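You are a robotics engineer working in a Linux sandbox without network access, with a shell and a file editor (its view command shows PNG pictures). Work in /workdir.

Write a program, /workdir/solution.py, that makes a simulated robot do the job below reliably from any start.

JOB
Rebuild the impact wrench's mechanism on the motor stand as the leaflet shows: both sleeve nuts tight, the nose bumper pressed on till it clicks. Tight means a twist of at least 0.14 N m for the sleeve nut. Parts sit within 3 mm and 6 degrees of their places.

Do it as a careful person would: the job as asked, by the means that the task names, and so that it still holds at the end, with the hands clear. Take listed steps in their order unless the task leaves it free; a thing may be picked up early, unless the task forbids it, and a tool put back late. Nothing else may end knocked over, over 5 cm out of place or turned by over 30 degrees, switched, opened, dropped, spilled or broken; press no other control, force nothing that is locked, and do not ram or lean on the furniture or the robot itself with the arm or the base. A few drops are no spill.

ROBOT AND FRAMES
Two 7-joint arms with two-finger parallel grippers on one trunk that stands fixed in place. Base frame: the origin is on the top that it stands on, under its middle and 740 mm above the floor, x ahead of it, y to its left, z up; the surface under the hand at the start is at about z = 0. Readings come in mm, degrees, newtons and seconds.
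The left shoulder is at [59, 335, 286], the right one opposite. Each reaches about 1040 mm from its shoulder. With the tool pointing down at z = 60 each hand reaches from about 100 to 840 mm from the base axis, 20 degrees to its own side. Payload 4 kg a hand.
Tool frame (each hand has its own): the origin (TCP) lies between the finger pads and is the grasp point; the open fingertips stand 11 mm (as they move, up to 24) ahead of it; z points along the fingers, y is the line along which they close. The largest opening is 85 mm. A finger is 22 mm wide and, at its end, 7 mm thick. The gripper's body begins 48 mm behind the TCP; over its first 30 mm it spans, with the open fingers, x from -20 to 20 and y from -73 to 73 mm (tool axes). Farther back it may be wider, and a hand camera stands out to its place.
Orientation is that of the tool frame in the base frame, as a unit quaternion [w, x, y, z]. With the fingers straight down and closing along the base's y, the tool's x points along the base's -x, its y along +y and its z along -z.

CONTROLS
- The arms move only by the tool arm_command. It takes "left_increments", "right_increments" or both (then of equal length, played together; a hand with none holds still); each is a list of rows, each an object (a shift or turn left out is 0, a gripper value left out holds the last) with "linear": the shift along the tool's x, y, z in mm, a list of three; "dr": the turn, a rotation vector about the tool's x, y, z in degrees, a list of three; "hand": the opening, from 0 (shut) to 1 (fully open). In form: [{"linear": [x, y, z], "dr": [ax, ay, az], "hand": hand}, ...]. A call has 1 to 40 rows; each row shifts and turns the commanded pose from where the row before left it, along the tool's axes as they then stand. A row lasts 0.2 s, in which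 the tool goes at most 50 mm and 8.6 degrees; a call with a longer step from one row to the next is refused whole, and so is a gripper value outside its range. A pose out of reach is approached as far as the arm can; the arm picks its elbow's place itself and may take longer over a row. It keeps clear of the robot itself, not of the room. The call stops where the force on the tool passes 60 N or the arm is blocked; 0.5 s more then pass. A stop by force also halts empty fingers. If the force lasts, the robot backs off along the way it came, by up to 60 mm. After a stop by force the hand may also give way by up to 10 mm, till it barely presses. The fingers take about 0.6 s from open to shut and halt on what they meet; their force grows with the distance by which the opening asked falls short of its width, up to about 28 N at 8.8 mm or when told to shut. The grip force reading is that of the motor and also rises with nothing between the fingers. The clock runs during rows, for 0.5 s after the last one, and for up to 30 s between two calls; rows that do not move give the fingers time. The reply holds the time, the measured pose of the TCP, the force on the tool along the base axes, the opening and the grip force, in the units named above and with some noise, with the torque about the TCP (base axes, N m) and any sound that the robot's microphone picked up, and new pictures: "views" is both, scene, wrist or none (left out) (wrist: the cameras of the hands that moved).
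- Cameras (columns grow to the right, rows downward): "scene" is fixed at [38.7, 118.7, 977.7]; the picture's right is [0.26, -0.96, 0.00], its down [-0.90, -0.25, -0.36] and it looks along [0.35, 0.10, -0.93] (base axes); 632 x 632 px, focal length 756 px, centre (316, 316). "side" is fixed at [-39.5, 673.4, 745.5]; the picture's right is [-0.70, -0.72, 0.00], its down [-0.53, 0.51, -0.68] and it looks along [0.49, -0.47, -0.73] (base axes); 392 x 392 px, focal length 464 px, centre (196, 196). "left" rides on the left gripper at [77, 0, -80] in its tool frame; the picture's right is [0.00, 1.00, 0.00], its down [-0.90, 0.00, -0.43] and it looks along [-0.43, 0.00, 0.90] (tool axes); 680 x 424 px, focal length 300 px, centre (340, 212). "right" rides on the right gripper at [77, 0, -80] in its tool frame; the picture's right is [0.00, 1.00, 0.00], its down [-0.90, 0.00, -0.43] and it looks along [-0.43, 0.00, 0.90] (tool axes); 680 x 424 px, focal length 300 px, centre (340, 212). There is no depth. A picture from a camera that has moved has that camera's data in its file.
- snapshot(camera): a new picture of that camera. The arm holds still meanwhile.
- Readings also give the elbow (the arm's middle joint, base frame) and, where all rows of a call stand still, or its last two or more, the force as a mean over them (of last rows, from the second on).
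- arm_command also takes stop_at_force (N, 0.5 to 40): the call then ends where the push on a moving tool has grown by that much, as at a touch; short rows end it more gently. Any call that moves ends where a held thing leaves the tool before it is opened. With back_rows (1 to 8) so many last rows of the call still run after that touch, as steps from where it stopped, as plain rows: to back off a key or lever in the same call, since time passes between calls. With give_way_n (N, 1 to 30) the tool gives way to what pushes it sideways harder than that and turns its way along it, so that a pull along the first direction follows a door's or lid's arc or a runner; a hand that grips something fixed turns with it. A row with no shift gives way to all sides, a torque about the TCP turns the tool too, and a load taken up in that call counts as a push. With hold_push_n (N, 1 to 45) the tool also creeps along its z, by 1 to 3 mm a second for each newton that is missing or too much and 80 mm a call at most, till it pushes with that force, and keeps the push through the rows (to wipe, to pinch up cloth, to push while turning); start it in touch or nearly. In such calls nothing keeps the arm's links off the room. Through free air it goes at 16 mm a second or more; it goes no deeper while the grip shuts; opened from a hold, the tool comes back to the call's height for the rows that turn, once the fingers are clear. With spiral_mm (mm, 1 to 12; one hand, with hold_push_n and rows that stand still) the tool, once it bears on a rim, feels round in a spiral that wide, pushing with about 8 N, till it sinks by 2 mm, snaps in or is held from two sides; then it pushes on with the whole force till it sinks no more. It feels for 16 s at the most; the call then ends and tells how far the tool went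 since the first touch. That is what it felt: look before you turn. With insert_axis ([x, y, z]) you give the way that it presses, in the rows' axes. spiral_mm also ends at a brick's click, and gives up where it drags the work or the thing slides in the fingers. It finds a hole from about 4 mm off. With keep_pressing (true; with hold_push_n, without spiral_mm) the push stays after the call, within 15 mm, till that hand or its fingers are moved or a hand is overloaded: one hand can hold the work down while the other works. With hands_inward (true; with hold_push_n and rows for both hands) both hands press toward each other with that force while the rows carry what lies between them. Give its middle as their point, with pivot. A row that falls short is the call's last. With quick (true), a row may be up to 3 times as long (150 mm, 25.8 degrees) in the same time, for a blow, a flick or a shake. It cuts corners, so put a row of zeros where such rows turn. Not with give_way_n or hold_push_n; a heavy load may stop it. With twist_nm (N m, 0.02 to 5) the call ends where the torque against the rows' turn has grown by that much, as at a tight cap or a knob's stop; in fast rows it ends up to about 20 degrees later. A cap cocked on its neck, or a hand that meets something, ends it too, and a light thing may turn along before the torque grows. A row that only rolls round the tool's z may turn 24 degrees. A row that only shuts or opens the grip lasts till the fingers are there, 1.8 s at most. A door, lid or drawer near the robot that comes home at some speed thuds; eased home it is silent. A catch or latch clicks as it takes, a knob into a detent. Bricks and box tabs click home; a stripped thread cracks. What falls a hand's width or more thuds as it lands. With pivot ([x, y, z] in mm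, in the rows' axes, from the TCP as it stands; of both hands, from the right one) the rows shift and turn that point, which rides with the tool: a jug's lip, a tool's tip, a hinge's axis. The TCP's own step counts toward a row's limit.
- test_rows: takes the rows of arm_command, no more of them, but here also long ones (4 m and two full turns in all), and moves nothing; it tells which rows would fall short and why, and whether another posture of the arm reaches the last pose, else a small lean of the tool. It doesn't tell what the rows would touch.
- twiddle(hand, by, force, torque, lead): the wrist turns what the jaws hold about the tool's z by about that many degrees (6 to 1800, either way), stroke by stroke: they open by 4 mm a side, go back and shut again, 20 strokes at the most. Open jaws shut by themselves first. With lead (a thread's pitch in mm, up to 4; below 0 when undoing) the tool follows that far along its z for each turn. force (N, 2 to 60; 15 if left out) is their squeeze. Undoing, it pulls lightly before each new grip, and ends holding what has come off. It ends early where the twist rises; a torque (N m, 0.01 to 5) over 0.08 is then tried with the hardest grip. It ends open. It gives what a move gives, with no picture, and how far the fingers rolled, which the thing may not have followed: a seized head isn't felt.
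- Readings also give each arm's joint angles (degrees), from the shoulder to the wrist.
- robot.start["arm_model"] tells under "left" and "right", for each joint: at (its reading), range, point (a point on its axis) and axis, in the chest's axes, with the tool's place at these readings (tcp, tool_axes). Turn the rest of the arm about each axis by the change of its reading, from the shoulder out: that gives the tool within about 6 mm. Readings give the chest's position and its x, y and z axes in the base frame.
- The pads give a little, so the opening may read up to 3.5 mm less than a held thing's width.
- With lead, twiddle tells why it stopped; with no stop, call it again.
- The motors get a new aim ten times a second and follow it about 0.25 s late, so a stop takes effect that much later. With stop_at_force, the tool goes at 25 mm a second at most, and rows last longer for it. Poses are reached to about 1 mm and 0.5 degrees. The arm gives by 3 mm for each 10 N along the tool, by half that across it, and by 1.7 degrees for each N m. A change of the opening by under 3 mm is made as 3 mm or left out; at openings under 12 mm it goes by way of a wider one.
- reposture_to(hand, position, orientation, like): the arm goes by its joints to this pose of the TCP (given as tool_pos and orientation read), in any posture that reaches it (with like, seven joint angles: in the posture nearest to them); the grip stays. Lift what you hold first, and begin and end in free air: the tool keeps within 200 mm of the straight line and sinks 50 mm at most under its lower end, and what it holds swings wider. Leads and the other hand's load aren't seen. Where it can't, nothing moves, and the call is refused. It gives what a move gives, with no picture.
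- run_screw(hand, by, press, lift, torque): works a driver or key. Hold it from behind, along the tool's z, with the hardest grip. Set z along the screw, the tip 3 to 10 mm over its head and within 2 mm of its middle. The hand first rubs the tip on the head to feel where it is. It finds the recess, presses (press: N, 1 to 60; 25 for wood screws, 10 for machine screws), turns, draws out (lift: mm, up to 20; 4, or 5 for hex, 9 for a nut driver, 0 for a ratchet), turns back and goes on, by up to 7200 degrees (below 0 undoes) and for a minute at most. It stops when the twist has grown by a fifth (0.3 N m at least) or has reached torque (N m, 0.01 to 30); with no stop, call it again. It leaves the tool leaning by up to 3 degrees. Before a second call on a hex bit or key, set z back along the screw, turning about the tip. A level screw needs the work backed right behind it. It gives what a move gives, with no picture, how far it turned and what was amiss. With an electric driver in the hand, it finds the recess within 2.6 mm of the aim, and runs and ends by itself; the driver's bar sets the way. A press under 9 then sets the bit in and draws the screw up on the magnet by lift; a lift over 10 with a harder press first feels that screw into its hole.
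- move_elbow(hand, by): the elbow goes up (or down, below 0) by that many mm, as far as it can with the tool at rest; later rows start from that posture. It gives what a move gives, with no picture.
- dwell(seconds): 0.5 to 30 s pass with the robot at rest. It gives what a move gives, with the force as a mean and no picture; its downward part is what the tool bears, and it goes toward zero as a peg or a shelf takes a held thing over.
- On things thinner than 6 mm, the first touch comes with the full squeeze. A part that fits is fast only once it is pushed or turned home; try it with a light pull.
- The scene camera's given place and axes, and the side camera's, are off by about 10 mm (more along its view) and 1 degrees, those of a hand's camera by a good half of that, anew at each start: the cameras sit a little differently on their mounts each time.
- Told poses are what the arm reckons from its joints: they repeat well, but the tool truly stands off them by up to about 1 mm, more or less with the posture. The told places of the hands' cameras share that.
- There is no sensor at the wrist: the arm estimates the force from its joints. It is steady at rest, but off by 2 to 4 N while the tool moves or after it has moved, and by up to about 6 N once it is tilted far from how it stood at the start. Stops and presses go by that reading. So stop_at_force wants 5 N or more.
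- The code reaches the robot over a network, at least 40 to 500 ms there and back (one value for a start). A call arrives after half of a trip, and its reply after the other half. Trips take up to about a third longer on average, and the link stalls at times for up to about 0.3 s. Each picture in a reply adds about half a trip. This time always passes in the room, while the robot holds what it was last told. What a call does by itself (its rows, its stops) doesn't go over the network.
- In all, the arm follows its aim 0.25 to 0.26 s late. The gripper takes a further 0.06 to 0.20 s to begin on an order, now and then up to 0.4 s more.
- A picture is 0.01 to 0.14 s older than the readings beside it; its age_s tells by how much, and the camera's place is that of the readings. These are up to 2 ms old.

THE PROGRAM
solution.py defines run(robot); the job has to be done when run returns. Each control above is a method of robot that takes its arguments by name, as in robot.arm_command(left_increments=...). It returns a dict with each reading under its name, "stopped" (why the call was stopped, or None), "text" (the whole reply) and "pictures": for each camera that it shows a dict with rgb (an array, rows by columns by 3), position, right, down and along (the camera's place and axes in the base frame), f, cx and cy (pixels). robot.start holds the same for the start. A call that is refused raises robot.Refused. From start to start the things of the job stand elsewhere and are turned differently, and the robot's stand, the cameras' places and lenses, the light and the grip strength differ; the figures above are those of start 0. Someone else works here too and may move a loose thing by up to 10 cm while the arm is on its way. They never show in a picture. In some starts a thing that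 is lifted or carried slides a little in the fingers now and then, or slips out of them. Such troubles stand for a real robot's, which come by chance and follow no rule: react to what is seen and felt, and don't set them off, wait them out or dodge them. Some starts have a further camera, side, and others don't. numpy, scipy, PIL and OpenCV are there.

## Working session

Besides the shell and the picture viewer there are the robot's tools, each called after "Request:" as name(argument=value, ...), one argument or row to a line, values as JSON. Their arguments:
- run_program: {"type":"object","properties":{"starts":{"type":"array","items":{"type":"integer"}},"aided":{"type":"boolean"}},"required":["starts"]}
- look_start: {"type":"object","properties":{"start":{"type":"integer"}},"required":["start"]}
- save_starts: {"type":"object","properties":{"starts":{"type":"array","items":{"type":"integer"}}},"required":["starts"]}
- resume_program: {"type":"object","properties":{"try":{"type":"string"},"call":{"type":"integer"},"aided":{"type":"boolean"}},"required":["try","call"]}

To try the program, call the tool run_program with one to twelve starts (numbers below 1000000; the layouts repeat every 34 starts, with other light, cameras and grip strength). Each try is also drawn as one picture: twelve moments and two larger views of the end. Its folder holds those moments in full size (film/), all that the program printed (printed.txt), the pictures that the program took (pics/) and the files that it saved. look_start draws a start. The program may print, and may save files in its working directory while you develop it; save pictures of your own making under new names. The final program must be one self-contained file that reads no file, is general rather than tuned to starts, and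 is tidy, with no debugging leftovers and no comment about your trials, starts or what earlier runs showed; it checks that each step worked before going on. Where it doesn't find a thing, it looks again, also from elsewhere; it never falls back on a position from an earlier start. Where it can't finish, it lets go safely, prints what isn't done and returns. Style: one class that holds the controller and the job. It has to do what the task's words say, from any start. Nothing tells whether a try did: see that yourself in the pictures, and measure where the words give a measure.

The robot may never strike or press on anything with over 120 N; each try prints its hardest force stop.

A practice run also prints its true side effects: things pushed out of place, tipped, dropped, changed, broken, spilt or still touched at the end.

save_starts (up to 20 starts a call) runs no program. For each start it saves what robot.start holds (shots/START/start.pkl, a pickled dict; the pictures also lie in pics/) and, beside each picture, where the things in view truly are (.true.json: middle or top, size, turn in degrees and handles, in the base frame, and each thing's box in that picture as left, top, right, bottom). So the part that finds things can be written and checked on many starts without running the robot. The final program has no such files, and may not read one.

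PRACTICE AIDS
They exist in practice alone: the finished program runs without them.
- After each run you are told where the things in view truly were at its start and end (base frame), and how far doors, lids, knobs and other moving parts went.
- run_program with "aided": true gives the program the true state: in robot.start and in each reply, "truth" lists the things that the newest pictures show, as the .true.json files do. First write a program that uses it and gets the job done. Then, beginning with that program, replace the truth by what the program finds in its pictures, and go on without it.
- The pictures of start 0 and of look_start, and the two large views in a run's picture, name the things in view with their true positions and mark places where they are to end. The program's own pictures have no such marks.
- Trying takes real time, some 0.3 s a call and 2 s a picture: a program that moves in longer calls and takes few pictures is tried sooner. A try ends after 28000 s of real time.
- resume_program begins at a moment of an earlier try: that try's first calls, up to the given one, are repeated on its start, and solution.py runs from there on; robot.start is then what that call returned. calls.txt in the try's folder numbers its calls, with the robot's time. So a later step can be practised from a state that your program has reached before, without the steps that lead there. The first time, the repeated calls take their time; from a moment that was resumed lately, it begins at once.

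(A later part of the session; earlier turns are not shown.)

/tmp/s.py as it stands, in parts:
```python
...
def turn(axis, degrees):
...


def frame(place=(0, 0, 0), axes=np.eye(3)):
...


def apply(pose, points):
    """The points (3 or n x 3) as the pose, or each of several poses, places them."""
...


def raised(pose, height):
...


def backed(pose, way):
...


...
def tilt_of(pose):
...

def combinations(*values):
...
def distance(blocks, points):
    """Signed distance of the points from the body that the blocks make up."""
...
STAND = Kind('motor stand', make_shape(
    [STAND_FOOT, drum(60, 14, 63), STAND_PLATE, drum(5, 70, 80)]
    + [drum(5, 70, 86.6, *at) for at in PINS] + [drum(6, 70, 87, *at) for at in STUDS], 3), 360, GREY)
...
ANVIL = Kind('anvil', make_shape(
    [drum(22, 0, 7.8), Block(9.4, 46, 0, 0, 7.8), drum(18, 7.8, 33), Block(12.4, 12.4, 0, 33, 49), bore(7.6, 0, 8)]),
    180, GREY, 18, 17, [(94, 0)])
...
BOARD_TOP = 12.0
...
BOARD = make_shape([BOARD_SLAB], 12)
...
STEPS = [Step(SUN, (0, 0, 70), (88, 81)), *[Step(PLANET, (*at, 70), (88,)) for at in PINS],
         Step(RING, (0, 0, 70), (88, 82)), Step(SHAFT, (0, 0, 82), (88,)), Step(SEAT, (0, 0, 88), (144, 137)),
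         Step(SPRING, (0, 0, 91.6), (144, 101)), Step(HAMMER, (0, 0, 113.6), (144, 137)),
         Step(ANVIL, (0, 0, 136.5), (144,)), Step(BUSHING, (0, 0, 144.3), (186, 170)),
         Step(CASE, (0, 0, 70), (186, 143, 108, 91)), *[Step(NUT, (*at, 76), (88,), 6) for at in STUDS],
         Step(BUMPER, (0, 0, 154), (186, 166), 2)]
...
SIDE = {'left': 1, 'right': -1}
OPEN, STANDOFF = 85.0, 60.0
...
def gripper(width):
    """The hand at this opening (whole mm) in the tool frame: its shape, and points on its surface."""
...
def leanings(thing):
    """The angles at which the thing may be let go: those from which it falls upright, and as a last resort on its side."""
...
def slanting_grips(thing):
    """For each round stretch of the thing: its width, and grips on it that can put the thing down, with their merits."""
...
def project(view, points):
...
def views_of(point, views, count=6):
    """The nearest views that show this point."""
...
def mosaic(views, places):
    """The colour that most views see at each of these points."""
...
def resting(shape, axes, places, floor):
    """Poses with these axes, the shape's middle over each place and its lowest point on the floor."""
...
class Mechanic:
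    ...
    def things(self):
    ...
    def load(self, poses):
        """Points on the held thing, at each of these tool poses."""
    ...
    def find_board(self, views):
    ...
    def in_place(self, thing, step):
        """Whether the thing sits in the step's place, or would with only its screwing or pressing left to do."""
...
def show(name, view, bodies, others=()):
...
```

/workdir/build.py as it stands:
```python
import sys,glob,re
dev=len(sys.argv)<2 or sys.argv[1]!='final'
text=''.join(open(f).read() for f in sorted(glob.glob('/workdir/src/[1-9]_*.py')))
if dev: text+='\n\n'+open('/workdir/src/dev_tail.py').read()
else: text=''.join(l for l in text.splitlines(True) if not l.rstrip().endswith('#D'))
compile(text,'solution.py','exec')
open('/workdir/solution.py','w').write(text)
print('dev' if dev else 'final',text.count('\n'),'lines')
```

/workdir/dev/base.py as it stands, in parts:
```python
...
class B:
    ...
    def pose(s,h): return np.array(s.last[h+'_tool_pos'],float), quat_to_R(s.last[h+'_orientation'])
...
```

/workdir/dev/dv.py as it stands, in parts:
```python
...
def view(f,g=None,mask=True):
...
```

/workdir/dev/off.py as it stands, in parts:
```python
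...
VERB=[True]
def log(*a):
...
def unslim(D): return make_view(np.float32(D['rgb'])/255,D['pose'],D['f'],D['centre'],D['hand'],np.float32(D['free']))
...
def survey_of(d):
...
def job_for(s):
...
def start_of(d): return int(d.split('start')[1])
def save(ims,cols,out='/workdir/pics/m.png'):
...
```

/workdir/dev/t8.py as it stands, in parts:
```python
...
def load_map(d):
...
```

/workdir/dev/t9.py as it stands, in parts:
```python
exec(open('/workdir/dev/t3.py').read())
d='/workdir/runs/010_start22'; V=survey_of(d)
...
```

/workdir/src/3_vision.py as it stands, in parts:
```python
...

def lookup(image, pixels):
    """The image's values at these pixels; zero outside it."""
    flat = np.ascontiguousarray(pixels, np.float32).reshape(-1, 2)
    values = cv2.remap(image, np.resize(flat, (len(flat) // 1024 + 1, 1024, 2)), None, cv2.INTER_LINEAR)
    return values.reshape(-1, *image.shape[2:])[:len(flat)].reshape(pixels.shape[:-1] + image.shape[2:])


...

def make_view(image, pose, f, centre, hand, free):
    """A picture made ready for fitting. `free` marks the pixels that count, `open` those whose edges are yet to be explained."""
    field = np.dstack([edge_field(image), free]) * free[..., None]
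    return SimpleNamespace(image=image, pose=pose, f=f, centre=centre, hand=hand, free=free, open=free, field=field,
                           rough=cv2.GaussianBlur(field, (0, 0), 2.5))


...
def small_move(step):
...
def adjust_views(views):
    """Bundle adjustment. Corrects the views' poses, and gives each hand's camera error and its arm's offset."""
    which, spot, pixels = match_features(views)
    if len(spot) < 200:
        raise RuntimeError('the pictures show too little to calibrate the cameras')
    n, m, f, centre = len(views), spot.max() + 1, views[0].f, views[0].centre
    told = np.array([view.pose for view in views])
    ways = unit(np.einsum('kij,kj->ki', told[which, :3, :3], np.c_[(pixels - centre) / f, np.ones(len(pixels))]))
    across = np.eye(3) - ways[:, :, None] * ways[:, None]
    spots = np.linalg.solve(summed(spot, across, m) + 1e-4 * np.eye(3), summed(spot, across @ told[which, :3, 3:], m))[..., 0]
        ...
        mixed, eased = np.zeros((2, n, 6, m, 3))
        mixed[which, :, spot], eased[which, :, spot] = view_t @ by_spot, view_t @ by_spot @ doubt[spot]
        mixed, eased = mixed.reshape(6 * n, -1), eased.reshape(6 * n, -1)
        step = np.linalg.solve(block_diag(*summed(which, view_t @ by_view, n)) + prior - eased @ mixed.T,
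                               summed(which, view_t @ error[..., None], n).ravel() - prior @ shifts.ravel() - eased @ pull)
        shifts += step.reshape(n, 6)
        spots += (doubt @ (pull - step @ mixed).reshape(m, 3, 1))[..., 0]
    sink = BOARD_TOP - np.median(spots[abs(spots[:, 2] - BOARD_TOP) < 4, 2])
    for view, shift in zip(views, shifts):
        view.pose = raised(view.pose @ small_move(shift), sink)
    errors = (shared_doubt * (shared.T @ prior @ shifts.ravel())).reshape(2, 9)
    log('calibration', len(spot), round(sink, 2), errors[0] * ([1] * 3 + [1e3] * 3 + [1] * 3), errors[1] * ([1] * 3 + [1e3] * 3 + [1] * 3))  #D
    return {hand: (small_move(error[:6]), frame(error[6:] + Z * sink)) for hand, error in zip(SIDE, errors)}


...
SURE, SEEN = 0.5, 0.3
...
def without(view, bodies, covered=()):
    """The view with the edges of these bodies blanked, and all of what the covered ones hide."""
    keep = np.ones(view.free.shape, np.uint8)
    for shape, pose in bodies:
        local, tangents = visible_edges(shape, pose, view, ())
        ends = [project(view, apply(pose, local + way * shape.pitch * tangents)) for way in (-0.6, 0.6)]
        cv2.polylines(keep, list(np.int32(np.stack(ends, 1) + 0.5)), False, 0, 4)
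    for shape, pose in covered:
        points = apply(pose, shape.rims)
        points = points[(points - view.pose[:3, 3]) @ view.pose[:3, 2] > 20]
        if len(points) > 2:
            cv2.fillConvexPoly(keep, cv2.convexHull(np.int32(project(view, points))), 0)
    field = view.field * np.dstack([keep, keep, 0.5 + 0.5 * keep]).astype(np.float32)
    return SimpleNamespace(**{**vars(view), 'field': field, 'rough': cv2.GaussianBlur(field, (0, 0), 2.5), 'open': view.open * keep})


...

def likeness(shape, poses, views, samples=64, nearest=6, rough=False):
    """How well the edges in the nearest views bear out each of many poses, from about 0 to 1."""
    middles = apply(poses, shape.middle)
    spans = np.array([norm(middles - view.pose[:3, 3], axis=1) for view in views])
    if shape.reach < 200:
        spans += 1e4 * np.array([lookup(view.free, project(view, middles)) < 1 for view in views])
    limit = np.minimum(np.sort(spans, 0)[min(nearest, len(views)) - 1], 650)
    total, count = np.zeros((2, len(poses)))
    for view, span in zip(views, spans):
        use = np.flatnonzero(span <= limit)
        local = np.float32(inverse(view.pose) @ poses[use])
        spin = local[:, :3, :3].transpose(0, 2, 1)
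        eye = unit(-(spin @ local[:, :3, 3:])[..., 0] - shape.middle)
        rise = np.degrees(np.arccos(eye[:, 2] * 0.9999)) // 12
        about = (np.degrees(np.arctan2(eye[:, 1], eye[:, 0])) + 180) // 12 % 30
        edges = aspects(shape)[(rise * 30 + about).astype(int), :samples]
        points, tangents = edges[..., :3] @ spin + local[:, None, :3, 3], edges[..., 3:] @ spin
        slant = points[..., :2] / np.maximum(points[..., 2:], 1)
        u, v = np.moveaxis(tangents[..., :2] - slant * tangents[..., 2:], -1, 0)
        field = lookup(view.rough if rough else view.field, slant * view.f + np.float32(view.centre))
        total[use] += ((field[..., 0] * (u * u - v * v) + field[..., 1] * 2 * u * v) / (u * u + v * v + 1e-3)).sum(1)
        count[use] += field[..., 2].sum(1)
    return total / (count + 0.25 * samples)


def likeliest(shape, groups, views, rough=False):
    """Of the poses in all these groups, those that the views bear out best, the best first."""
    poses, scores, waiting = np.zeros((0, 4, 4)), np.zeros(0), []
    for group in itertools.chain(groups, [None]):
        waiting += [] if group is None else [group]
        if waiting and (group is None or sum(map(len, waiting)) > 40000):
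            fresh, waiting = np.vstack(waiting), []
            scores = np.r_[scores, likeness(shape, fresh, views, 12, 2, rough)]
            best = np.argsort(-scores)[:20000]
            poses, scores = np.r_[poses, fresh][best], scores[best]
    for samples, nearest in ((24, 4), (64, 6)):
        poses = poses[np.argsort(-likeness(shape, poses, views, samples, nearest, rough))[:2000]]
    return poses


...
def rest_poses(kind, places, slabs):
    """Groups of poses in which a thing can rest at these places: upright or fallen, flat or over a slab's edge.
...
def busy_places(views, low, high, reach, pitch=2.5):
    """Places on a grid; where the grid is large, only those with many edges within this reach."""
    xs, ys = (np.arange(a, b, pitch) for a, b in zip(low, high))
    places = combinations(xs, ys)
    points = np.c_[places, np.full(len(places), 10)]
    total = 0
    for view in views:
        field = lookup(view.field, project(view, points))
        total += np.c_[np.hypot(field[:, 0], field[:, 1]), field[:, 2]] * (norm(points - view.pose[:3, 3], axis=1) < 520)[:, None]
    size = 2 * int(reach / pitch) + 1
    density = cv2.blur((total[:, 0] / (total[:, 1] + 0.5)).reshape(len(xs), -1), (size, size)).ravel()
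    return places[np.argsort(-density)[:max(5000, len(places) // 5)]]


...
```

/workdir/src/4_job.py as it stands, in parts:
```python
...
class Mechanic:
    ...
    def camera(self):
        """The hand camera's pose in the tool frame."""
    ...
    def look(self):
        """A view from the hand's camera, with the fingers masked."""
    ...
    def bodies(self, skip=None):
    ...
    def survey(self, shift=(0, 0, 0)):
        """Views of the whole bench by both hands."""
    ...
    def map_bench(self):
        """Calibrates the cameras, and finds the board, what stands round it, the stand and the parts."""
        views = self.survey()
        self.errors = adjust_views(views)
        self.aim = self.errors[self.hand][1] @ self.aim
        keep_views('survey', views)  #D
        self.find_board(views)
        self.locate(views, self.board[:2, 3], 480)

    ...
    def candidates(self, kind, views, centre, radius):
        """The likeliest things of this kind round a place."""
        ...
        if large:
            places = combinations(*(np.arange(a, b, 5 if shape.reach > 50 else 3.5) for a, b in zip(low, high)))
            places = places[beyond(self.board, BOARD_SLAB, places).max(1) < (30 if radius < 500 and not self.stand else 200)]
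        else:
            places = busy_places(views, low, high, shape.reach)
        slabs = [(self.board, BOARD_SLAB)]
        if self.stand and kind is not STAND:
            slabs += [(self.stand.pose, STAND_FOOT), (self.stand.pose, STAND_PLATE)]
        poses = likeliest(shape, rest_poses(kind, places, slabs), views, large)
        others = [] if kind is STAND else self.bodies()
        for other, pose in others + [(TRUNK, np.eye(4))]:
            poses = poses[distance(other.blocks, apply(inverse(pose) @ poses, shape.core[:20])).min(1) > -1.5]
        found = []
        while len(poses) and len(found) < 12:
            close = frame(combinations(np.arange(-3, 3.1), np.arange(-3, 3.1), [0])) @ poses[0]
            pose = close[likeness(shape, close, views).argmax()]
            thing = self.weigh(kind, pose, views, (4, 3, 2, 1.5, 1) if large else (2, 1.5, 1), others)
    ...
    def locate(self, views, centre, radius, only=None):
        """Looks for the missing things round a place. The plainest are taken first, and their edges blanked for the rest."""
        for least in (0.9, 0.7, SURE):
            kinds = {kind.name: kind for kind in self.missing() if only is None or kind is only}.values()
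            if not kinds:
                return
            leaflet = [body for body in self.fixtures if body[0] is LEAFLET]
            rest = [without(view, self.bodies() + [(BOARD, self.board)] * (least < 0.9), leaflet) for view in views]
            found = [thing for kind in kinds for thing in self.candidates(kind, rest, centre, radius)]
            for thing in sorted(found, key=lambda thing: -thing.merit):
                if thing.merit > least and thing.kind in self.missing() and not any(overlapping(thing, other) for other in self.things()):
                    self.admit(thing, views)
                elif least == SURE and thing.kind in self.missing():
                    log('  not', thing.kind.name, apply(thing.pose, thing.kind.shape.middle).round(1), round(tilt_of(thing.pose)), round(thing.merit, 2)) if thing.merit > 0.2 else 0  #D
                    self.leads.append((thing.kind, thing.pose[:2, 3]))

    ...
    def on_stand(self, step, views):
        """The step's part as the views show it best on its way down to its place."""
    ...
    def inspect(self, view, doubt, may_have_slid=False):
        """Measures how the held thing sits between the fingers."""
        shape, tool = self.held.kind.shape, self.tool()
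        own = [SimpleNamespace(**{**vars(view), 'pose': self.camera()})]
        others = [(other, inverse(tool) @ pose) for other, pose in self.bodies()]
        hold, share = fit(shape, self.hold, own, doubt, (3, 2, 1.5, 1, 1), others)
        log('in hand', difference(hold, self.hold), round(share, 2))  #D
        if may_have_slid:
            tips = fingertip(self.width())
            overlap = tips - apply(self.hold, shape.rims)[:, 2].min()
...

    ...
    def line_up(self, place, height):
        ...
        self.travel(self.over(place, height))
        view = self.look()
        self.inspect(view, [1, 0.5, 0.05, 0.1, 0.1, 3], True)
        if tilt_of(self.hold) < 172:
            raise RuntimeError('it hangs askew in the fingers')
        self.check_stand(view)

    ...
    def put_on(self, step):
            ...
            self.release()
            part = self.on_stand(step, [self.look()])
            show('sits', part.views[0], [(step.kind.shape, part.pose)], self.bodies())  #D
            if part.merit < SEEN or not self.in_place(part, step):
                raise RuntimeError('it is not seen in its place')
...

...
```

Request:
run_program(
  starts=[2,0],
  aided=true,
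)

```text
start 2: the program ran to its end; ended at 185 s after 75 calls; force stops 0; side effects: none; picture: runs/018_start2/film.png
truly, at the start (base frame, mm): motor stand middle [381.0, -36.0, 57.0], turned -90.0 degrees; sun gear middle [131.0, 153.0, 6.0], turned -12.0 degrees; planet gear middle [260.0, 185.0, 18.0], turned -147.0 degrees; planet gear middle [305.0, 302.0, 18.0], turned 21.0 degrees; planet gear middle [296.0, 24.0, 18.0], turned -132.0 degrees; ring gear middle [487.0, 0.0, 18.0], turned 175.0 degrees; cam shaft middle [334.0, 203.0, 43.0], turned 149.0 degrees; spring seat middle [241.0, 133.0, 19.0], turned -135.0 degrees; hammer spring middle [489.0, -117.0, 23.0], turned -41.0 degrees; impact hammer middle [341.0, 122.0, 26.0], turned 73.0 degrees; square drive anvil middle [299.0, -382.0, 37.0], turned -128.0 degrees; bronze bushing middle [155.0, -197.0, 6.0], turned 21.0 degrees; hammer case middle [466.0, -229.0, 60.0], turned -90.0 degrees; sleeve nut middle [358.0, -176.0, 55.0], turned -90.0 degrees; sleeve nut middle [358.0, -246.0, 55.0], turned -90.0 degrees; nose bumper middle [282.0, -86.0, 19.0], turned 128.0 degrees
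truly, at the end (base frame, mm): motor stand middle [381.0, -36.0, 57.0], turned -90.0 degrees; sun gear middle [131.0, 153.0, 6.0], turned -12.0 degrees; planet gear middle [260.0, 185.0, 18.0], turned -147.0 degrees; planet gear middle [305.0, 302.0, 18.0], turned 21.0 degrees; planet gear middle [296.0, 24.0, 18.0], turned -132.0 degrees; ring gear middle [487.0, 0.0, 18.0], turned 175.0 degrees; cam shaft middle [334.0, 203.0, 43.0], turned 149.0 degrees; spring seat middle [241.0, 133.0, 19.0], turned -135.0 degrees; hammer spring middle [489.0, -117.0, 23.0], turned -41.0 degrees; impact hammer middle [341.0, 122.0, 26.0], turned 73.0 degrees; square drive anvil middle [299.0, -382.0, 37.0], turned -128.0 degrees; bronze bushing middle [155.0, -197.0, 6.0], turned 21.0 degrees; hammer case middle [466.0, -229.0, 60.0], turned -90.0 degrees; sleeve nut middle [358.0, -176.0, 55.0], turned -90.0 degrees; sleeve nut middle [358.0, -246.0, 55.0], turned -90.0 degrees; nose bumper middle [306.0, -157.0, 19.0], turned 133.0 degrees
36 [(36.3, 0.9), (36.3, 1.2), (36.9, 0.9), (36.0, 0.0), (36.0, 0.0)] (array([   9.,   -8., -210.]), 0)
33.5 [(33.9, 2.1), (33.9, 1.7), (33.9, 2.1), (33.9, 2.3), (33.9, 1.9)] (array([ 0.,  0., -1.]), 0)
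31 [(31.5, 3.1), (31.5, 2.5), (31.5, 2.6), (31.5, 2.7), (31.5, 2.6)] (array([ 0.,  0., -2.]), 0)
27 [(27.3, 5.1), (27.3, 5.0), (27.3, 5.2), (27.3, 5.2), (27.3, 4.9)] (array([ 0.,  0., -2.]), 0)
20 [(20.1, 0.0), (20.1, 0.1), (20.1, 0.0), (20.1, 0.0), (20.1, 0.1)] (array([  16.,  -63., -210.]), 0)

start 0: the program ran to its end; ended at 173 s after 75 calls; force stops 0; side effects: none; picture: runs/018_start0/film.png
truly, at the start (base frame, mm): motor stand middle [369.0, 150.0, 57.0], turned 170.0 degrees; sun gear middle [279.0, 449.0, 18.0], turned 45.0 degrees; planet gear middle [146.0, 383.0, 6.0], turned -17.0 degrees; planet gear middle [295.0, 245.0, 18.0], turned -115.0 degrees; planet gear middle [238.0, 343.0, 18.0], turned 1.0 degrees; ring gear middle [360.0, 290.0, 18.0], turned 136.0 degrees; cam shaft middle [399.0, 377.0, 43.0], turned 25.0 degrees; spring seat middle [264.0, 394.0, 19.0], turned -150.0 degrees; hammer spring middle [466.0, 340.0, 23.0], turned -104.0 degrees; impact hammer middle [533.0, 419.0, 14.0], turned -106.0 degrees; square drive anvil middle [238.0, -116.0, 37.0], turned -170.0 degrees; bronze bushing middle [213.0, -4.0, 13.0], turned -95.0 degrees; hammer case middle [446.0, -26.0, 60.0], turned -90.0 degrees; sleeve nut middle [358.0, 24.0, 55.0], turned -90.0 degrees; sleeve nut middle [358.0, -46.0, 55.0], turned -90.0 degrees; nose bumper middle [305.0, -7.0, 19.0], turned -138.0 degrees
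truly, at the end (base frame, mm): motor stand middle [369.0, 150.0, 57.0], turned 170.0 degrees; sun gear middle [279.0, 449.0, 18.0], turned 45.0 degrees; planet gear middle [146.0, 383.0, 6.0], turned -17.0 degrees; planet gear middle [295.0, 245.0, 18.0], turned -115.0 degrees; planet gear middle [238.0, 343.0, 18.0], turned 1.0 degrees; ring gear middle [360.0, 290.0, 18.0], turned 136.0 degrees; cam shaft middle [399.0, 377.0, 43.0], turned 25.0 degrees; spring seat middle [264.0, 394.0, 19.0], turned -150.0 degrees; hammer spring middle [466.0, 340.0, 23.0], turned -104.0 degrees; impact hammer middle [533.0, 419.0, 14.0], turned -106.0 degrees; square drive anvil middle [238.0, -116.0, 37.0], turned -170.0 degrees; bronze bushing middle [213.0, -4.0, 13.0], turned -95.0 degrees; hammer case middle [446.0, -26.0, 60.0], turned -90.0 degrees; sleeve nut middle [358.0, 24.0, 55.0], turned -90.0 degrees; sleeve nut middle [358.0, -46.0, 55.0], turned -90.0 degrees; nose bumper middle [304.0, -5.0, 19.0], turned -135.0 degrees
36 [(36.7, 1.6), (36.7, 0.3), (36.0, 0.0), (36.0, 0.1), (36.0, 0.1)] (array([   0.,    1., -210.]), 0)
33.5 [(33.8, 2.0), (33.8, 1.5), (33.8, 1.8), (33.8, 1.9), (33.8, 1.0)] (array([ 1.,  0., -1.]), 0)
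31 [(32.0, 2.5), (31.7, 2.6), (31.7, 2.3), (31.7, 2.3), (31.7, 2.4)] (array([ 0.,  0., -1.]), 0)
27 [(28.4, 4.3), (28.4, 4.2), (28.4, 4.2), (28.4, 4.5), (28.4, 4.2)] (array([ 0.,  0., -3.]), 0)
20 [(24.1, 9.8), (24.1, 10.0), (24.1, 10.1), (24.1, 10.1), (24.1, 9.5)] (array([-1.,  0., -1.]), 0)
```

```bash
cd /workdir && python3 - <<'E'
p='src/3_vision.py'; s=open(p).read()
s=s.replace("""    return SimpleNamespace(image=image, pose=pose, f=f, centre=centre, hand=hand, free=free, open=free, field=field,
                           rough=cv2.GaussianBlur(field, (0, 0), 2.5))
""","""    return View(image, pose, f, centre, hand, free, free, field)


def coarse(view):
    \"\"\"The view with its edges blurred, at half the size.\"\"\"
    field = cv2.pyrDown(cv2.GaussianBlur(view.field, (0, 0), 2.3))
    return replace(view, f=view.f / 2, centre=view.centre / 2, free=view.free[::2, ::2].copy(), field=field)
""")
s=s.replace("""def make_view(image, pose, f, centre, hand, free):
    \"\"\"A picture made ready for fitting. `free` marks the pixels that count, `open` those whose edges are yet to be explained.\"\"\"
""","""def make_view(image, pose, f, centre, hand, free):
""")
s=s.replace("""def lookup(image, pixels):""","""@dataclass
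class_placeholder
def lookup(image, pixels):""").replace("""@dataclass
class_placeholder
""","""# A picture made ready for fitting. free: the pixels that count; open: those whose edges are yet to be explained.
View = namedtuple('View', 'image pose f centre hand free open field')


""")
s=s.replace("return replace(view, f=view.f / 2","return view._replace(f=view.f / 2")
s=s.replace("""    field = view.field * np.dstack([keep, keep, 0.5 + 0.5 * keep]).astype(np.float32)
    return SimpleNamespace(**{**vars(view), 'field': field, 'rough': cv2.GaussianBlur(field, (0, 0), 2.5), 'open': view.open * keep})
""","""    return view._replace(field=view.field * np.float32(np.dstack([keep, keep, 0.5 + 0.5 * keep])), open=view.open * keep)
""")
s=s.replace("samples=64, nearest=6, rough=False):","samples=64, nearest=6):").replace("lookup(view.rough if rough else view.field,","lookup(view.field,")
s=s.replace("def likeliest(shape, groups, views, rough=False):","def likeliest(shape, groups, views):").replace("12, 2, rough)]","12, 2)]").replace("samples, nearest, rough))","samples, nearest))")
s=s.replace('''    """Bundle adjustment. Corrects the views' poses, and gives each hand's camera error and its arm's offset."""''','''    """Bundle adjustment. Gives the views with their poses corrected, and each hand's camera error and its arm's offset."""''')
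s=s.replace("""    for view, shift in zip(views, shifts):
        view.pose = raised(view.pose @ small_move(shift), sink)
""","""    views = [view._replace(pose=raised(view.pose @ small_move(shift), sink)) for view, shift in zip(views, shifts)]
""")
s=s.replace("    return {hand: (small_move(error[:6])","    return views, {hand: (small_move(error[:6])")
open(p,'w').write(s)
p='src/4_job.py'; s=open(p).read()
s=s.replace("""        views = self.survey()
        self.errors = adjust_views(views)
""","""        views, self.errors = adjust_views(self.survey())
""")
s=s.replace("rest_poses(kind, places, slabs), views, large)","rest_poses(kind, places, slabs), list(map(coarse, views)) if large else views)")
s=s.replace("""            rest = [without(view, self.bodies() + [(BOARD, self.board)] * (least < 0.9), leaflet) for view in views]
            found = [thing for kind in kinds for thing in self.candidates(kind, rest, centre, radius)]
""","""            for k, view in enumerate(views):
                rest[k] = without(view, self.bodies() + [(BOARD, self.board)] * (least < 0.9), leaflet)
            found = [thing for kind in kinds for thing in self.candidates(kind, rest, centre, radius)]
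""")
s=s.replace("""        for least in (0.9, 0.7, SURE):
            kinds""","""        rest = list(views)
        for least in (0.9, 0.7, SURE):
            kinds""")
s=s.replace("own = [SimpleNamespace(**{**vars(view), 'pose': self.camera()})]","own = [view._replace(pose=self.camera())]")
open(p,'w').write(s)
E
grep -n "views=" src/4_job.py; grep -n "\.views" src/4_job.py
```

```text
265:            return SimpleNamespace(kind=kind, pose=pose, views=[], merit=0)
271:        return SimpleNamespace(kind=kind, pose=pose, views=near, merit=merit)
326:        thing.views = near[:3]
357:                views = self.views_round(np.r_[centre, (self.stand.pose[2, 3] + step.place[2]) * near_stand])
495:        thing.views = [view] + thing.views[:3] * bool(off < 4)
496:        thing.pose = seen.pose if upright else self.weigh(kind, seen.pose, thing.views, others=others).pose
572:        thing.pose, thing.views = pose, []
609:            found = self.candidates(STAND, self.views_round(before[:3, 3] + 50 * Z), before[:2, 3], 130)
714:            show('sits', part.views[0], [(step.kind.shape, part.pose)], self.bodies())  #D
```

```bash
cd /workdir && python3 - <<'E'
p='src/4_job.py'; s=open(p).read()
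s=s.replace("return SimpleNamespace(kind=kind, pose=pose, views=near, merit=merit)","return SimpleNamespace(kind=kind, pose=pose, views=[], merit=merit)")
s=s.replace("""            part = self.on_stand(step, [self.look()])
            show('sits', part.views[0], [(step.kind.shape, part.pose)], self.bodies())  #D
""","""            view = self.look()
            part = self.on_stand(step, [view])
            show('sits', view, [(step.kind.shape, part.pose)], self.bodies())  #D
""")
open(p,'w').write(s)
E
python3 build.py
cat > dev/mem.py <<'E'
import resource,sys
exec(open('/workdir/dev/t1.py').read())
print('peak MB',resource.getrusage(0).ru_maxrss//1024)
E
(python3 dev/mem.py runs/017_start14 & python3 dev/mem.py runs/010_start22; wait)
```

```text
dev 1540 lines
start 14 time 75 missing [] low [('sun gear', 0.85), ('anvil', 0.7)]
peak MB 503
start 22 time 120 missing [] low [('cam shaft', 0.88), ('hammer case', 0.82), ('anvil', 0.82), ('nose bumper', 0.8), ('impact hammer', 0.69), ('planet gear', 0.62)]
peak MB 510
```

```bash
cd /workdir && cat > dev/t12.py <<'E'
exec(open('/workdir/dev/off.py').read())
VERB[0]=False
rows=[]
for d in sys.argv[1:]:
    d='/workdir/'+d; j=job_for(start_of(d))
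    if os.path.exists(d+'/hues.pkl'): j.hues=pickle.load(open(d+'/hues.pkl','rb'))
    else:
        j.find_board(survey_of(d)); pickle.dump(j.hues,open(d+'/hues.pkl','wb'))
    L=open(d+'/log.txt').read().split('\n'); k=-1; pics={}
    for l in L:
        if l.startswith('====='): k+=1
        if l.startswith('  pic') and 'sits' in l: pics[k]=l.split()[1]
    for k,name in pics.items():
        D=pickle.load(open(f'{d}/{name}.pk','rb')); v=unslim(D['view'])
        j.stand=SimpleNamespace(kind=STAND,pose=D['others'][0][1])
        out=[]
        for m in (k,k+1):
            if m>=len(STEPS): continue
            j.built=[SimpleNamespace(kind=s.kind,pose=j.stand.pose@frame(s.place)) for s in STEPS[:m]]
            a=j.on_stand(STEPS[m],[v]); b=j.on_stand(STEPS[m],[without(v,j.bodies())])
            rows.append((m,m==k,d[-2:],a.merit*j.in_place(a,STEPS[m]),b.merit*j.in_place(b,STEPS[m])))
for m,s in enumerate(STEPS):
    print('%-15s'%s.kind.name,' | '.join(' '.join('%.2f'%r[c] for r in rows if r[0]==m and r[1]==p) for c in (3,4) for p in (True,False)))
E
python3 dev/t12.py runs/017_start2 runs/017_start9 runs/017_start29 runs/017_start10
```

```text
sun gear        0.99 0.64 0.48 0.84 |  | 0.77 0.44 0.44 0.60 | 
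planet gear     0.79 0.51 0.28 0.78 | 0.19 0.08 0.00 0.21 | 0.58 0.39 0.20 0.57 | -0.00 -0.04 -0.01 0.03
planet gear     0.87 0.76 0.54 0.69 | 0.10 0.00 -0.00 0.10 | 0.75 0.70 0.36 0.56 | 0.01 -0.00 -0.01 -0.01
planet gear     0.64 0.55 0.77 0.52 | 0.21 0.23 0.09 0.21 | 0.56 0.42 0.59 0.37 | -0.01 0.01 -0.00 0.03
ring gear       0.89 0.83 0.91 0.76 | 0.08 0.03 0.00 0.05 | 0.86 0.76 0.85 0.67 | 0.06 0.02 -0.01 0.02
cam shaft       0.82 0.83 0.78 0.96 | 0.30 0.22 0.20 0.21 | 0.30 0.38 0.29 0.35 | 0.03 0.04 -0.02 0.05
spring seat     0.82 0.79 0.80 0.71 | 0.03 -0.12 -0.07 -0.08 | 0.22 0.23 0.17 0.23 | -0.00 -0.00 -0.00 -0.25
hammer spring   0.67 0.75 0.53 0.63 | -0.06 -0.08 -0.09 -0.12 | 0.27 0.25 0.16 0.19 | -0.23 -0.24 -0.23 -0.22
impact hammer   0.64 0.82 0.70 0.55 | 0.18 0.22 0.14 0.23 | 0.39 0.45 0.51 0.30 | 0.02 0.02 0.03 0.03
anvil           0.78 0.84 | 0.14 0.28 0.03 0.17 | 0.35 0.36 | 0.06 0.12 -0.00 0.08
bronze bushing  0.67 0.81 | 0.02 0.07 | 0.05 0.38 | -0.00 -0.00
hammer case     0.92 0.90 | 0.03 0.16 | 0.75 0.54 | 0.00 0.01
sleeve nut      1.00 0.94 | -0.02 0.09 | 0.88 0.92 | -0.10 -0.25
sleeve nut      1.00 1.21 | -0.15 -0.10 | 0.41 0.92 | -0.20 -0.20
nose bumper     0.41 0.49 | 0.19 0.33 | 0.00 0.00 | 0.01 -0.02
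```

```bash
cd /workdir && python3 dev/sh.py 017_start29 003_hand 004_hand 028_sits 039_hand 014_sits 035_sits -c 6 -s 230 -p 2.2; grep -n "pic 0[0-4].*sits" runs/017_start29/log.txt | head
```

```text
131:  pic 012_sits
256:  pic 028_sits
313:  pic 036_sits
359:  pic 043_sits
```

View /workdir/pics/m.png

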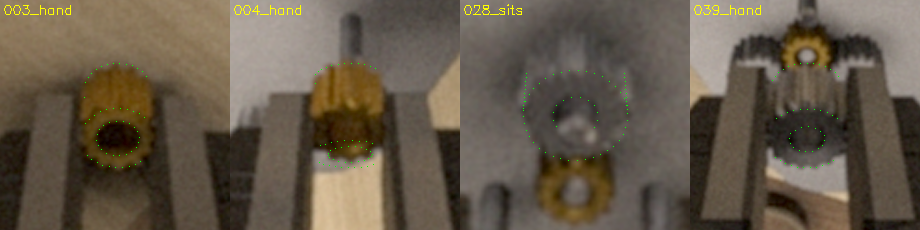

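```bash
cd /workdir && cat > dev/t13.py <<'E'
import sys; sys.argv[1:1]=['lib']
exec(open('/workdir/dev/t8.py').read())
j=load_map('/workdir/runs/010_start29')
x=[t for t in j.loose if t.kind is ANVIL][0]
j.hand='right'
print(leanings(x), ANVIL.shape.balance)
for yaw in (0,90):
  x.pose=resting(ANVIL.shape,turn(Z,yaw)@turn(Y,95),np.array([[340.,-240]]),12)[0]
  for width,grips,merits in slanting_grips(x):
    tools=x.pose@grips
    slack=np.minimum.reduce([j.slack(backed(tools, way)) for way in (0, STANDOFF)] + [j.slack(raised(tools, 50))])
    own=distance(x.kind.shape.blocks, apply(grips, gripper(round(width + 4))[1])).min(1)
    room=np.minimum.reduce([j.room(backed(tools, way), size, x) for way, size in ((0, width), (0, width+7))])
    P=np.round(180-tilt_of(grips))
    for p in np.unique(P):
        s=(P==p); o=s&(own>.7)
        print(width,p,s.sum(),o.sum(),(o&(slack>3)).sum(),'room',room[o].max(initial=-99).round(1),'merit',merits[o&(room>2.5)].max(initial=-99).round(1),'own',own[s&(room>2.5)].max(initial=-99).round(1))
E
python3 dev/t13.py
```

```text
[ 0  8 15 94] 17.69574588286816
22 20.0 3 0 0 room -99.0 merit -99.0 own -99.0
22 30.0 10 0 0 room -99.0 merit -99.0 own -99.0
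22 40.0 20 0 0 room -99.0 merit -99.0 own -99.0
22 50.0 20 0 0 room -99.0 merit -99.0 own -99.0
22 60.0 30 0 0 room -99.0 merit -99.0 own -2.1
22 70.0 40 0 0 room -99.0 merit -99.0 own -2.0
22 80.0 50 0 0 room -99.0 merit -99.0 own -1.9
22 90.0 60 0 0 room -99.0 merit -99.0 own -1.9
22 100.0 60 0 0 room -99.0 merit -99.0 own -1.9
22 110.0 50 0 0 room -99.0 merit -99.0 own -2.0
22 120.0 30 0 0 room -99.0 merit -99.0 own -2.1
22 130.0 30 0 0 room -99.0 merit -99.0 own -1.9
22 140.0 20 0 0 room -99.0 merit -99.0 own -99.0
18 20.0 18 15 0 room -28.9 merit -99.0 own -99.0
18 30.0 180 125 52 room -6.7 merit -99.0 own -99.0
18 40.0 180 116 103 room 3.7 merit 2.8 own 2.0
18 50.0 180 92 82 room 2.9 merit 2.5 own 2.0
18 60.0 180 90 81 room 3.4 merit 3.7 own 2.0
18 70.0 135 65 61 room 4.7 merit 3.1 own 2.0
18 80.0 145 85 85 room 9.2 merit 2.4 own 2.2
18 90.0 180 120 120 room 12.2 merit -3.1 own 2.6
18 100.0 180 82 58 room 12.1 merit -3.2 own 2.3
18 110.0 130 50 20 room 10.8 merit -4.0 own 2.1
18 120.0 90 46 8 room 10.4 merit -4.6 own 2.0
18 130.0 60 24 0 room 9.4 merit -5.9 own 2.0
18 140.0 45 11 0 room -1.6 merit -99.0 own -99.0
22 20.0 3 0 0 room -99.0 merit -99.0 own -99.0
22 30.0 10 0 0 room -99.0 merit -99.0 own -99.0
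22 40.0 20 0 0 room -99.0 merit -99.0 own -99.0
22 50.0 20 0 0 room -99.0 merit -99.0 own -99.0
22 60.0 30 0 0 room -99.0 merit -99.0 own -99.0
22 70.0 40 0 0 room -99.0 merit -99.0 own -2.2
22 80.0 50 0 0 room -99.0 merit -99.0 own -2.1
22 90.0 60 0 0 room -99.0 merit -99.0 own -1.9
22 100.0 60 0 0 room -99.0 merit -99.0 own -1.9
22 110.0 50 0 0 room -99.0 merit -99.0 own -2.0
22 120.0 30 0 0 room -99.0 merit -99.0 own -2.2
22 130.0 30 0 0 room -99.0 merit -99.0 own -99.0
22 140.0 20 0 0 room -99.0 merit -99.0 own -99.0
18 20.0 18 15 15 room -28.9 merit -99.0 own -99.0
18 30.0 180 125 112 room -10.0 merit -99.0 own -99.0
18 40.0 180 116 105 room -10.2 merit -99.0 own -99.0
18 50.0 180 92 83 room -5.9 merit -99.0 own -99.0
18 60.0 180 90 81 room -3.5 merit -99.0 own -99.0
18 70.0 135 65 55 room 2.3 merit -99.0 own -3.0
18 80.0 145 85 61 room 0.8 merit -99.0 own -2.0
18 90.0 180 120 72 room 9.6 merit -3.1 own 2.6
18 100.0 180 82 52 room 14.3 merit -3.2 own 2.3
18 110.0 130 50 30 room 11.7 merit -4.0 own 2.1
18 120.0 90 46 28 room 10.4 merit -4.6 own 2.0
18 130.0 60 24 13 room 4.6 merit -5.9 own 2.0
18 140.0 45 11 8 room 1.3 merit -99.0 own -99.0
```

```bash
cd /workdir && ls runs/017_start10 | grep -v "hand\|stand\|sight\|sits"; cat > dev/t14.py <<'E'
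exec(open('/workdir/dev/t3.py').read())
d='/workdir/runs/017_start10'; p=np.array([315.5,-527.9,9.4]); ims=[]
for f in sorted(glob.glob(d+'/*again.pk'))[:1]+sorted(glob.glob(d+'/*round.pk')):
    V=[unslim(D) for D in pickle.load(open(f,'rb'))]
    for v in views_of(p,V,4):
        u=project(v,p); M=np.array([[2,0,170-2*u[0]],[0,2,170-2*u[1]]])
        im=np.uint8(255*np.clip(cv2.warpAffine(v.image,M,(340,340),flags=cv2.INTER_CUBIC),0,1)**.7); cv2.putText(im,str(v.pose[:3,3].round()),(2,12),0,.4,(255,255,0),1); ims.append(im)
save(ims,4)
E
python3 dev/t14.py
```

```text
001_survey.pk
065_round.pk
066_round.pk
067_again.pk
068_again.pk
069_round.pk
070_round.pk
071_round.pk
072_again.pk
073_round.pk
074_round.pk
075_round.pk
calls.txt
film
film.png
hues.pkl
log.txt
pics
printed.txt
solution.py
```

View /workdir/pics/m.png

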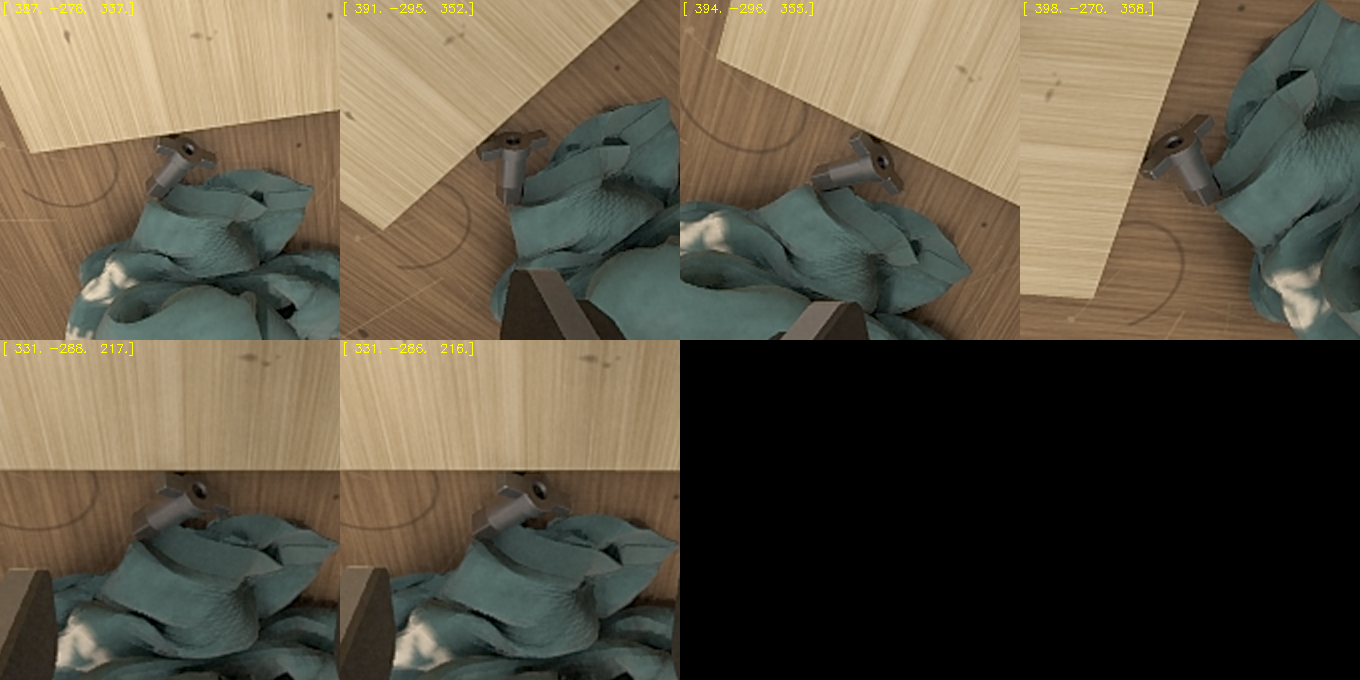

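```bash
cd /workdir && cat > dev/t15.py <<'E'
import sys; sys.argv[1:1]=['lib']
exec(open('/workdir/dev/t8.py').read())
R={}
def col(c): return np.array([np.median(np.log((c[:,a]+.04)/(c[:,b]+.04))) for a,b in ((1,2),(0,2),(0,1))])
for f in sorted(glob.glob('/workdir/runs/*/map.pkl')):
    d=os.path.dirname(f); j=load_map(d); V=survey_of(d)
    places = apply(j.board, combinations(range(-130, 131, 10), range(-350, 351, 10), [BOARD_TOP]))
    base={h:col(mosaic([v for v in V if v.hand==h],places)) for h in SIDE}
    items=[(x.kind.name,x.kind.shape,x.pose) for x in j.things()]
    items+=[('cloth',ANVIL.shape,frame(j.board[:3,3]+[-50+a,-500+b,10])) for a,b in ((0,50),(80,-20),(-40,20))]
    items+=[('table',ANVIL.shape,frame(j.board[:3,3]+[a,400,-10])) for a in (-100,100)]
    for n,sh,pose in items:
        near=views_of(apply(pose,sh.middle),V)
        if near: R.setdefault(n,[]).append(np.median([col(lookup(v.image,project(v,apply(pose,sh.core))))-base[v.hand] for v in near],0))
    del V
for n,a in R.items(): a=np.array(a); print('%-15s'%n,' | '.join(str(np.percentile(a[:,k],[0,10,90,100])) for k in range(3)))
E
python3 dev/t15.py
```

```text
motor stand     [-0.24 -0.23 -0.22 -0.22] | [-0.34 -0.33 -0.32 -0.32] | [-0.11 -0.1  -0.1  -0.09]
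nose bumper     [-0.01 -0.01  0.03  0.06] | [0.01 0.02 0.08 0.14] | [0.02 0.02 0.05 0.08]
ring gear       [-0.24 -0.23 -0.07 -0.06] | [-0.32 -0.29 -0.04 -0.03] | [-0.07 -0.06  0.03  0.03]
hammer spring   [-0.65 -0.64 -0.61 -0.58] | [-1.06 -1.03 -0.95 -0.92] | [-0.41 -0.39 -0.34 -0.32]
sleeve nut      [-0.02  0.32  0.71  0.73] | [-0.16  0.34  0.89  0.91] | [-0.15 -0.07  0.16  0.19]
planet gear     [-0.28 -0.26 -0.21 -0.18] | [-0.43 -0.4  -0.3  -0.24] | [-0.15 -0.14 -0.09 -0.06]
hammer case     [-0.23 -0.22 -0.2  -0.19] | [-0.32 -0.31 -0.27 -0.24] | [-0.1  -0.09 -0.07 -0.06]
cam shaft       [-0.25 -0.24 -0.18 -0.18] | [-0.37 -0.35 -0.24 -0.24] | [-0.12 -0.11 -0.06 -0.06]
anvil           [-0.21 -0.2  -0.09 -0.04] | [-0.31 -0.28 -0.11 -0.03] | [-0.1  -0.08 -0.01  0.01]
bronze bushing  [0.12 0.19 0.44 0.53] | [0.28 0.35 0.89 0.96] | [0.14 0.16 0.45 0.52]
sun gear        [0.01 0.06 0.61 0.76] | [-0.01  0.02  0.81  1.1 ] | [-0.09 -0.04  0.2   0.22]
impact hammer   [-0.27 -0.27 -0.24 -0.21] | [-0.38 -0.36 -0.32 -0.28] | [-0.1  -0.09 -0.08 -0.06]
spring seat     [-0.09  0.13  0.79  0.87] | [-0.23  0.03  0.97  1.13] | [-0.15 -0.11  0.18  0.25]
cloth           [-0.24 -0.23 -0.2  -0.19] | [-0.68 -0.67 -0.59 -0.58] | [-0.45 -0.45 -0.4  -0.38]
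table           [-0.02 -0.01  0.08  0.08] | [0.06 0.07 0.2  0.21] | [0.08 0.09 0.13 0.14]
```

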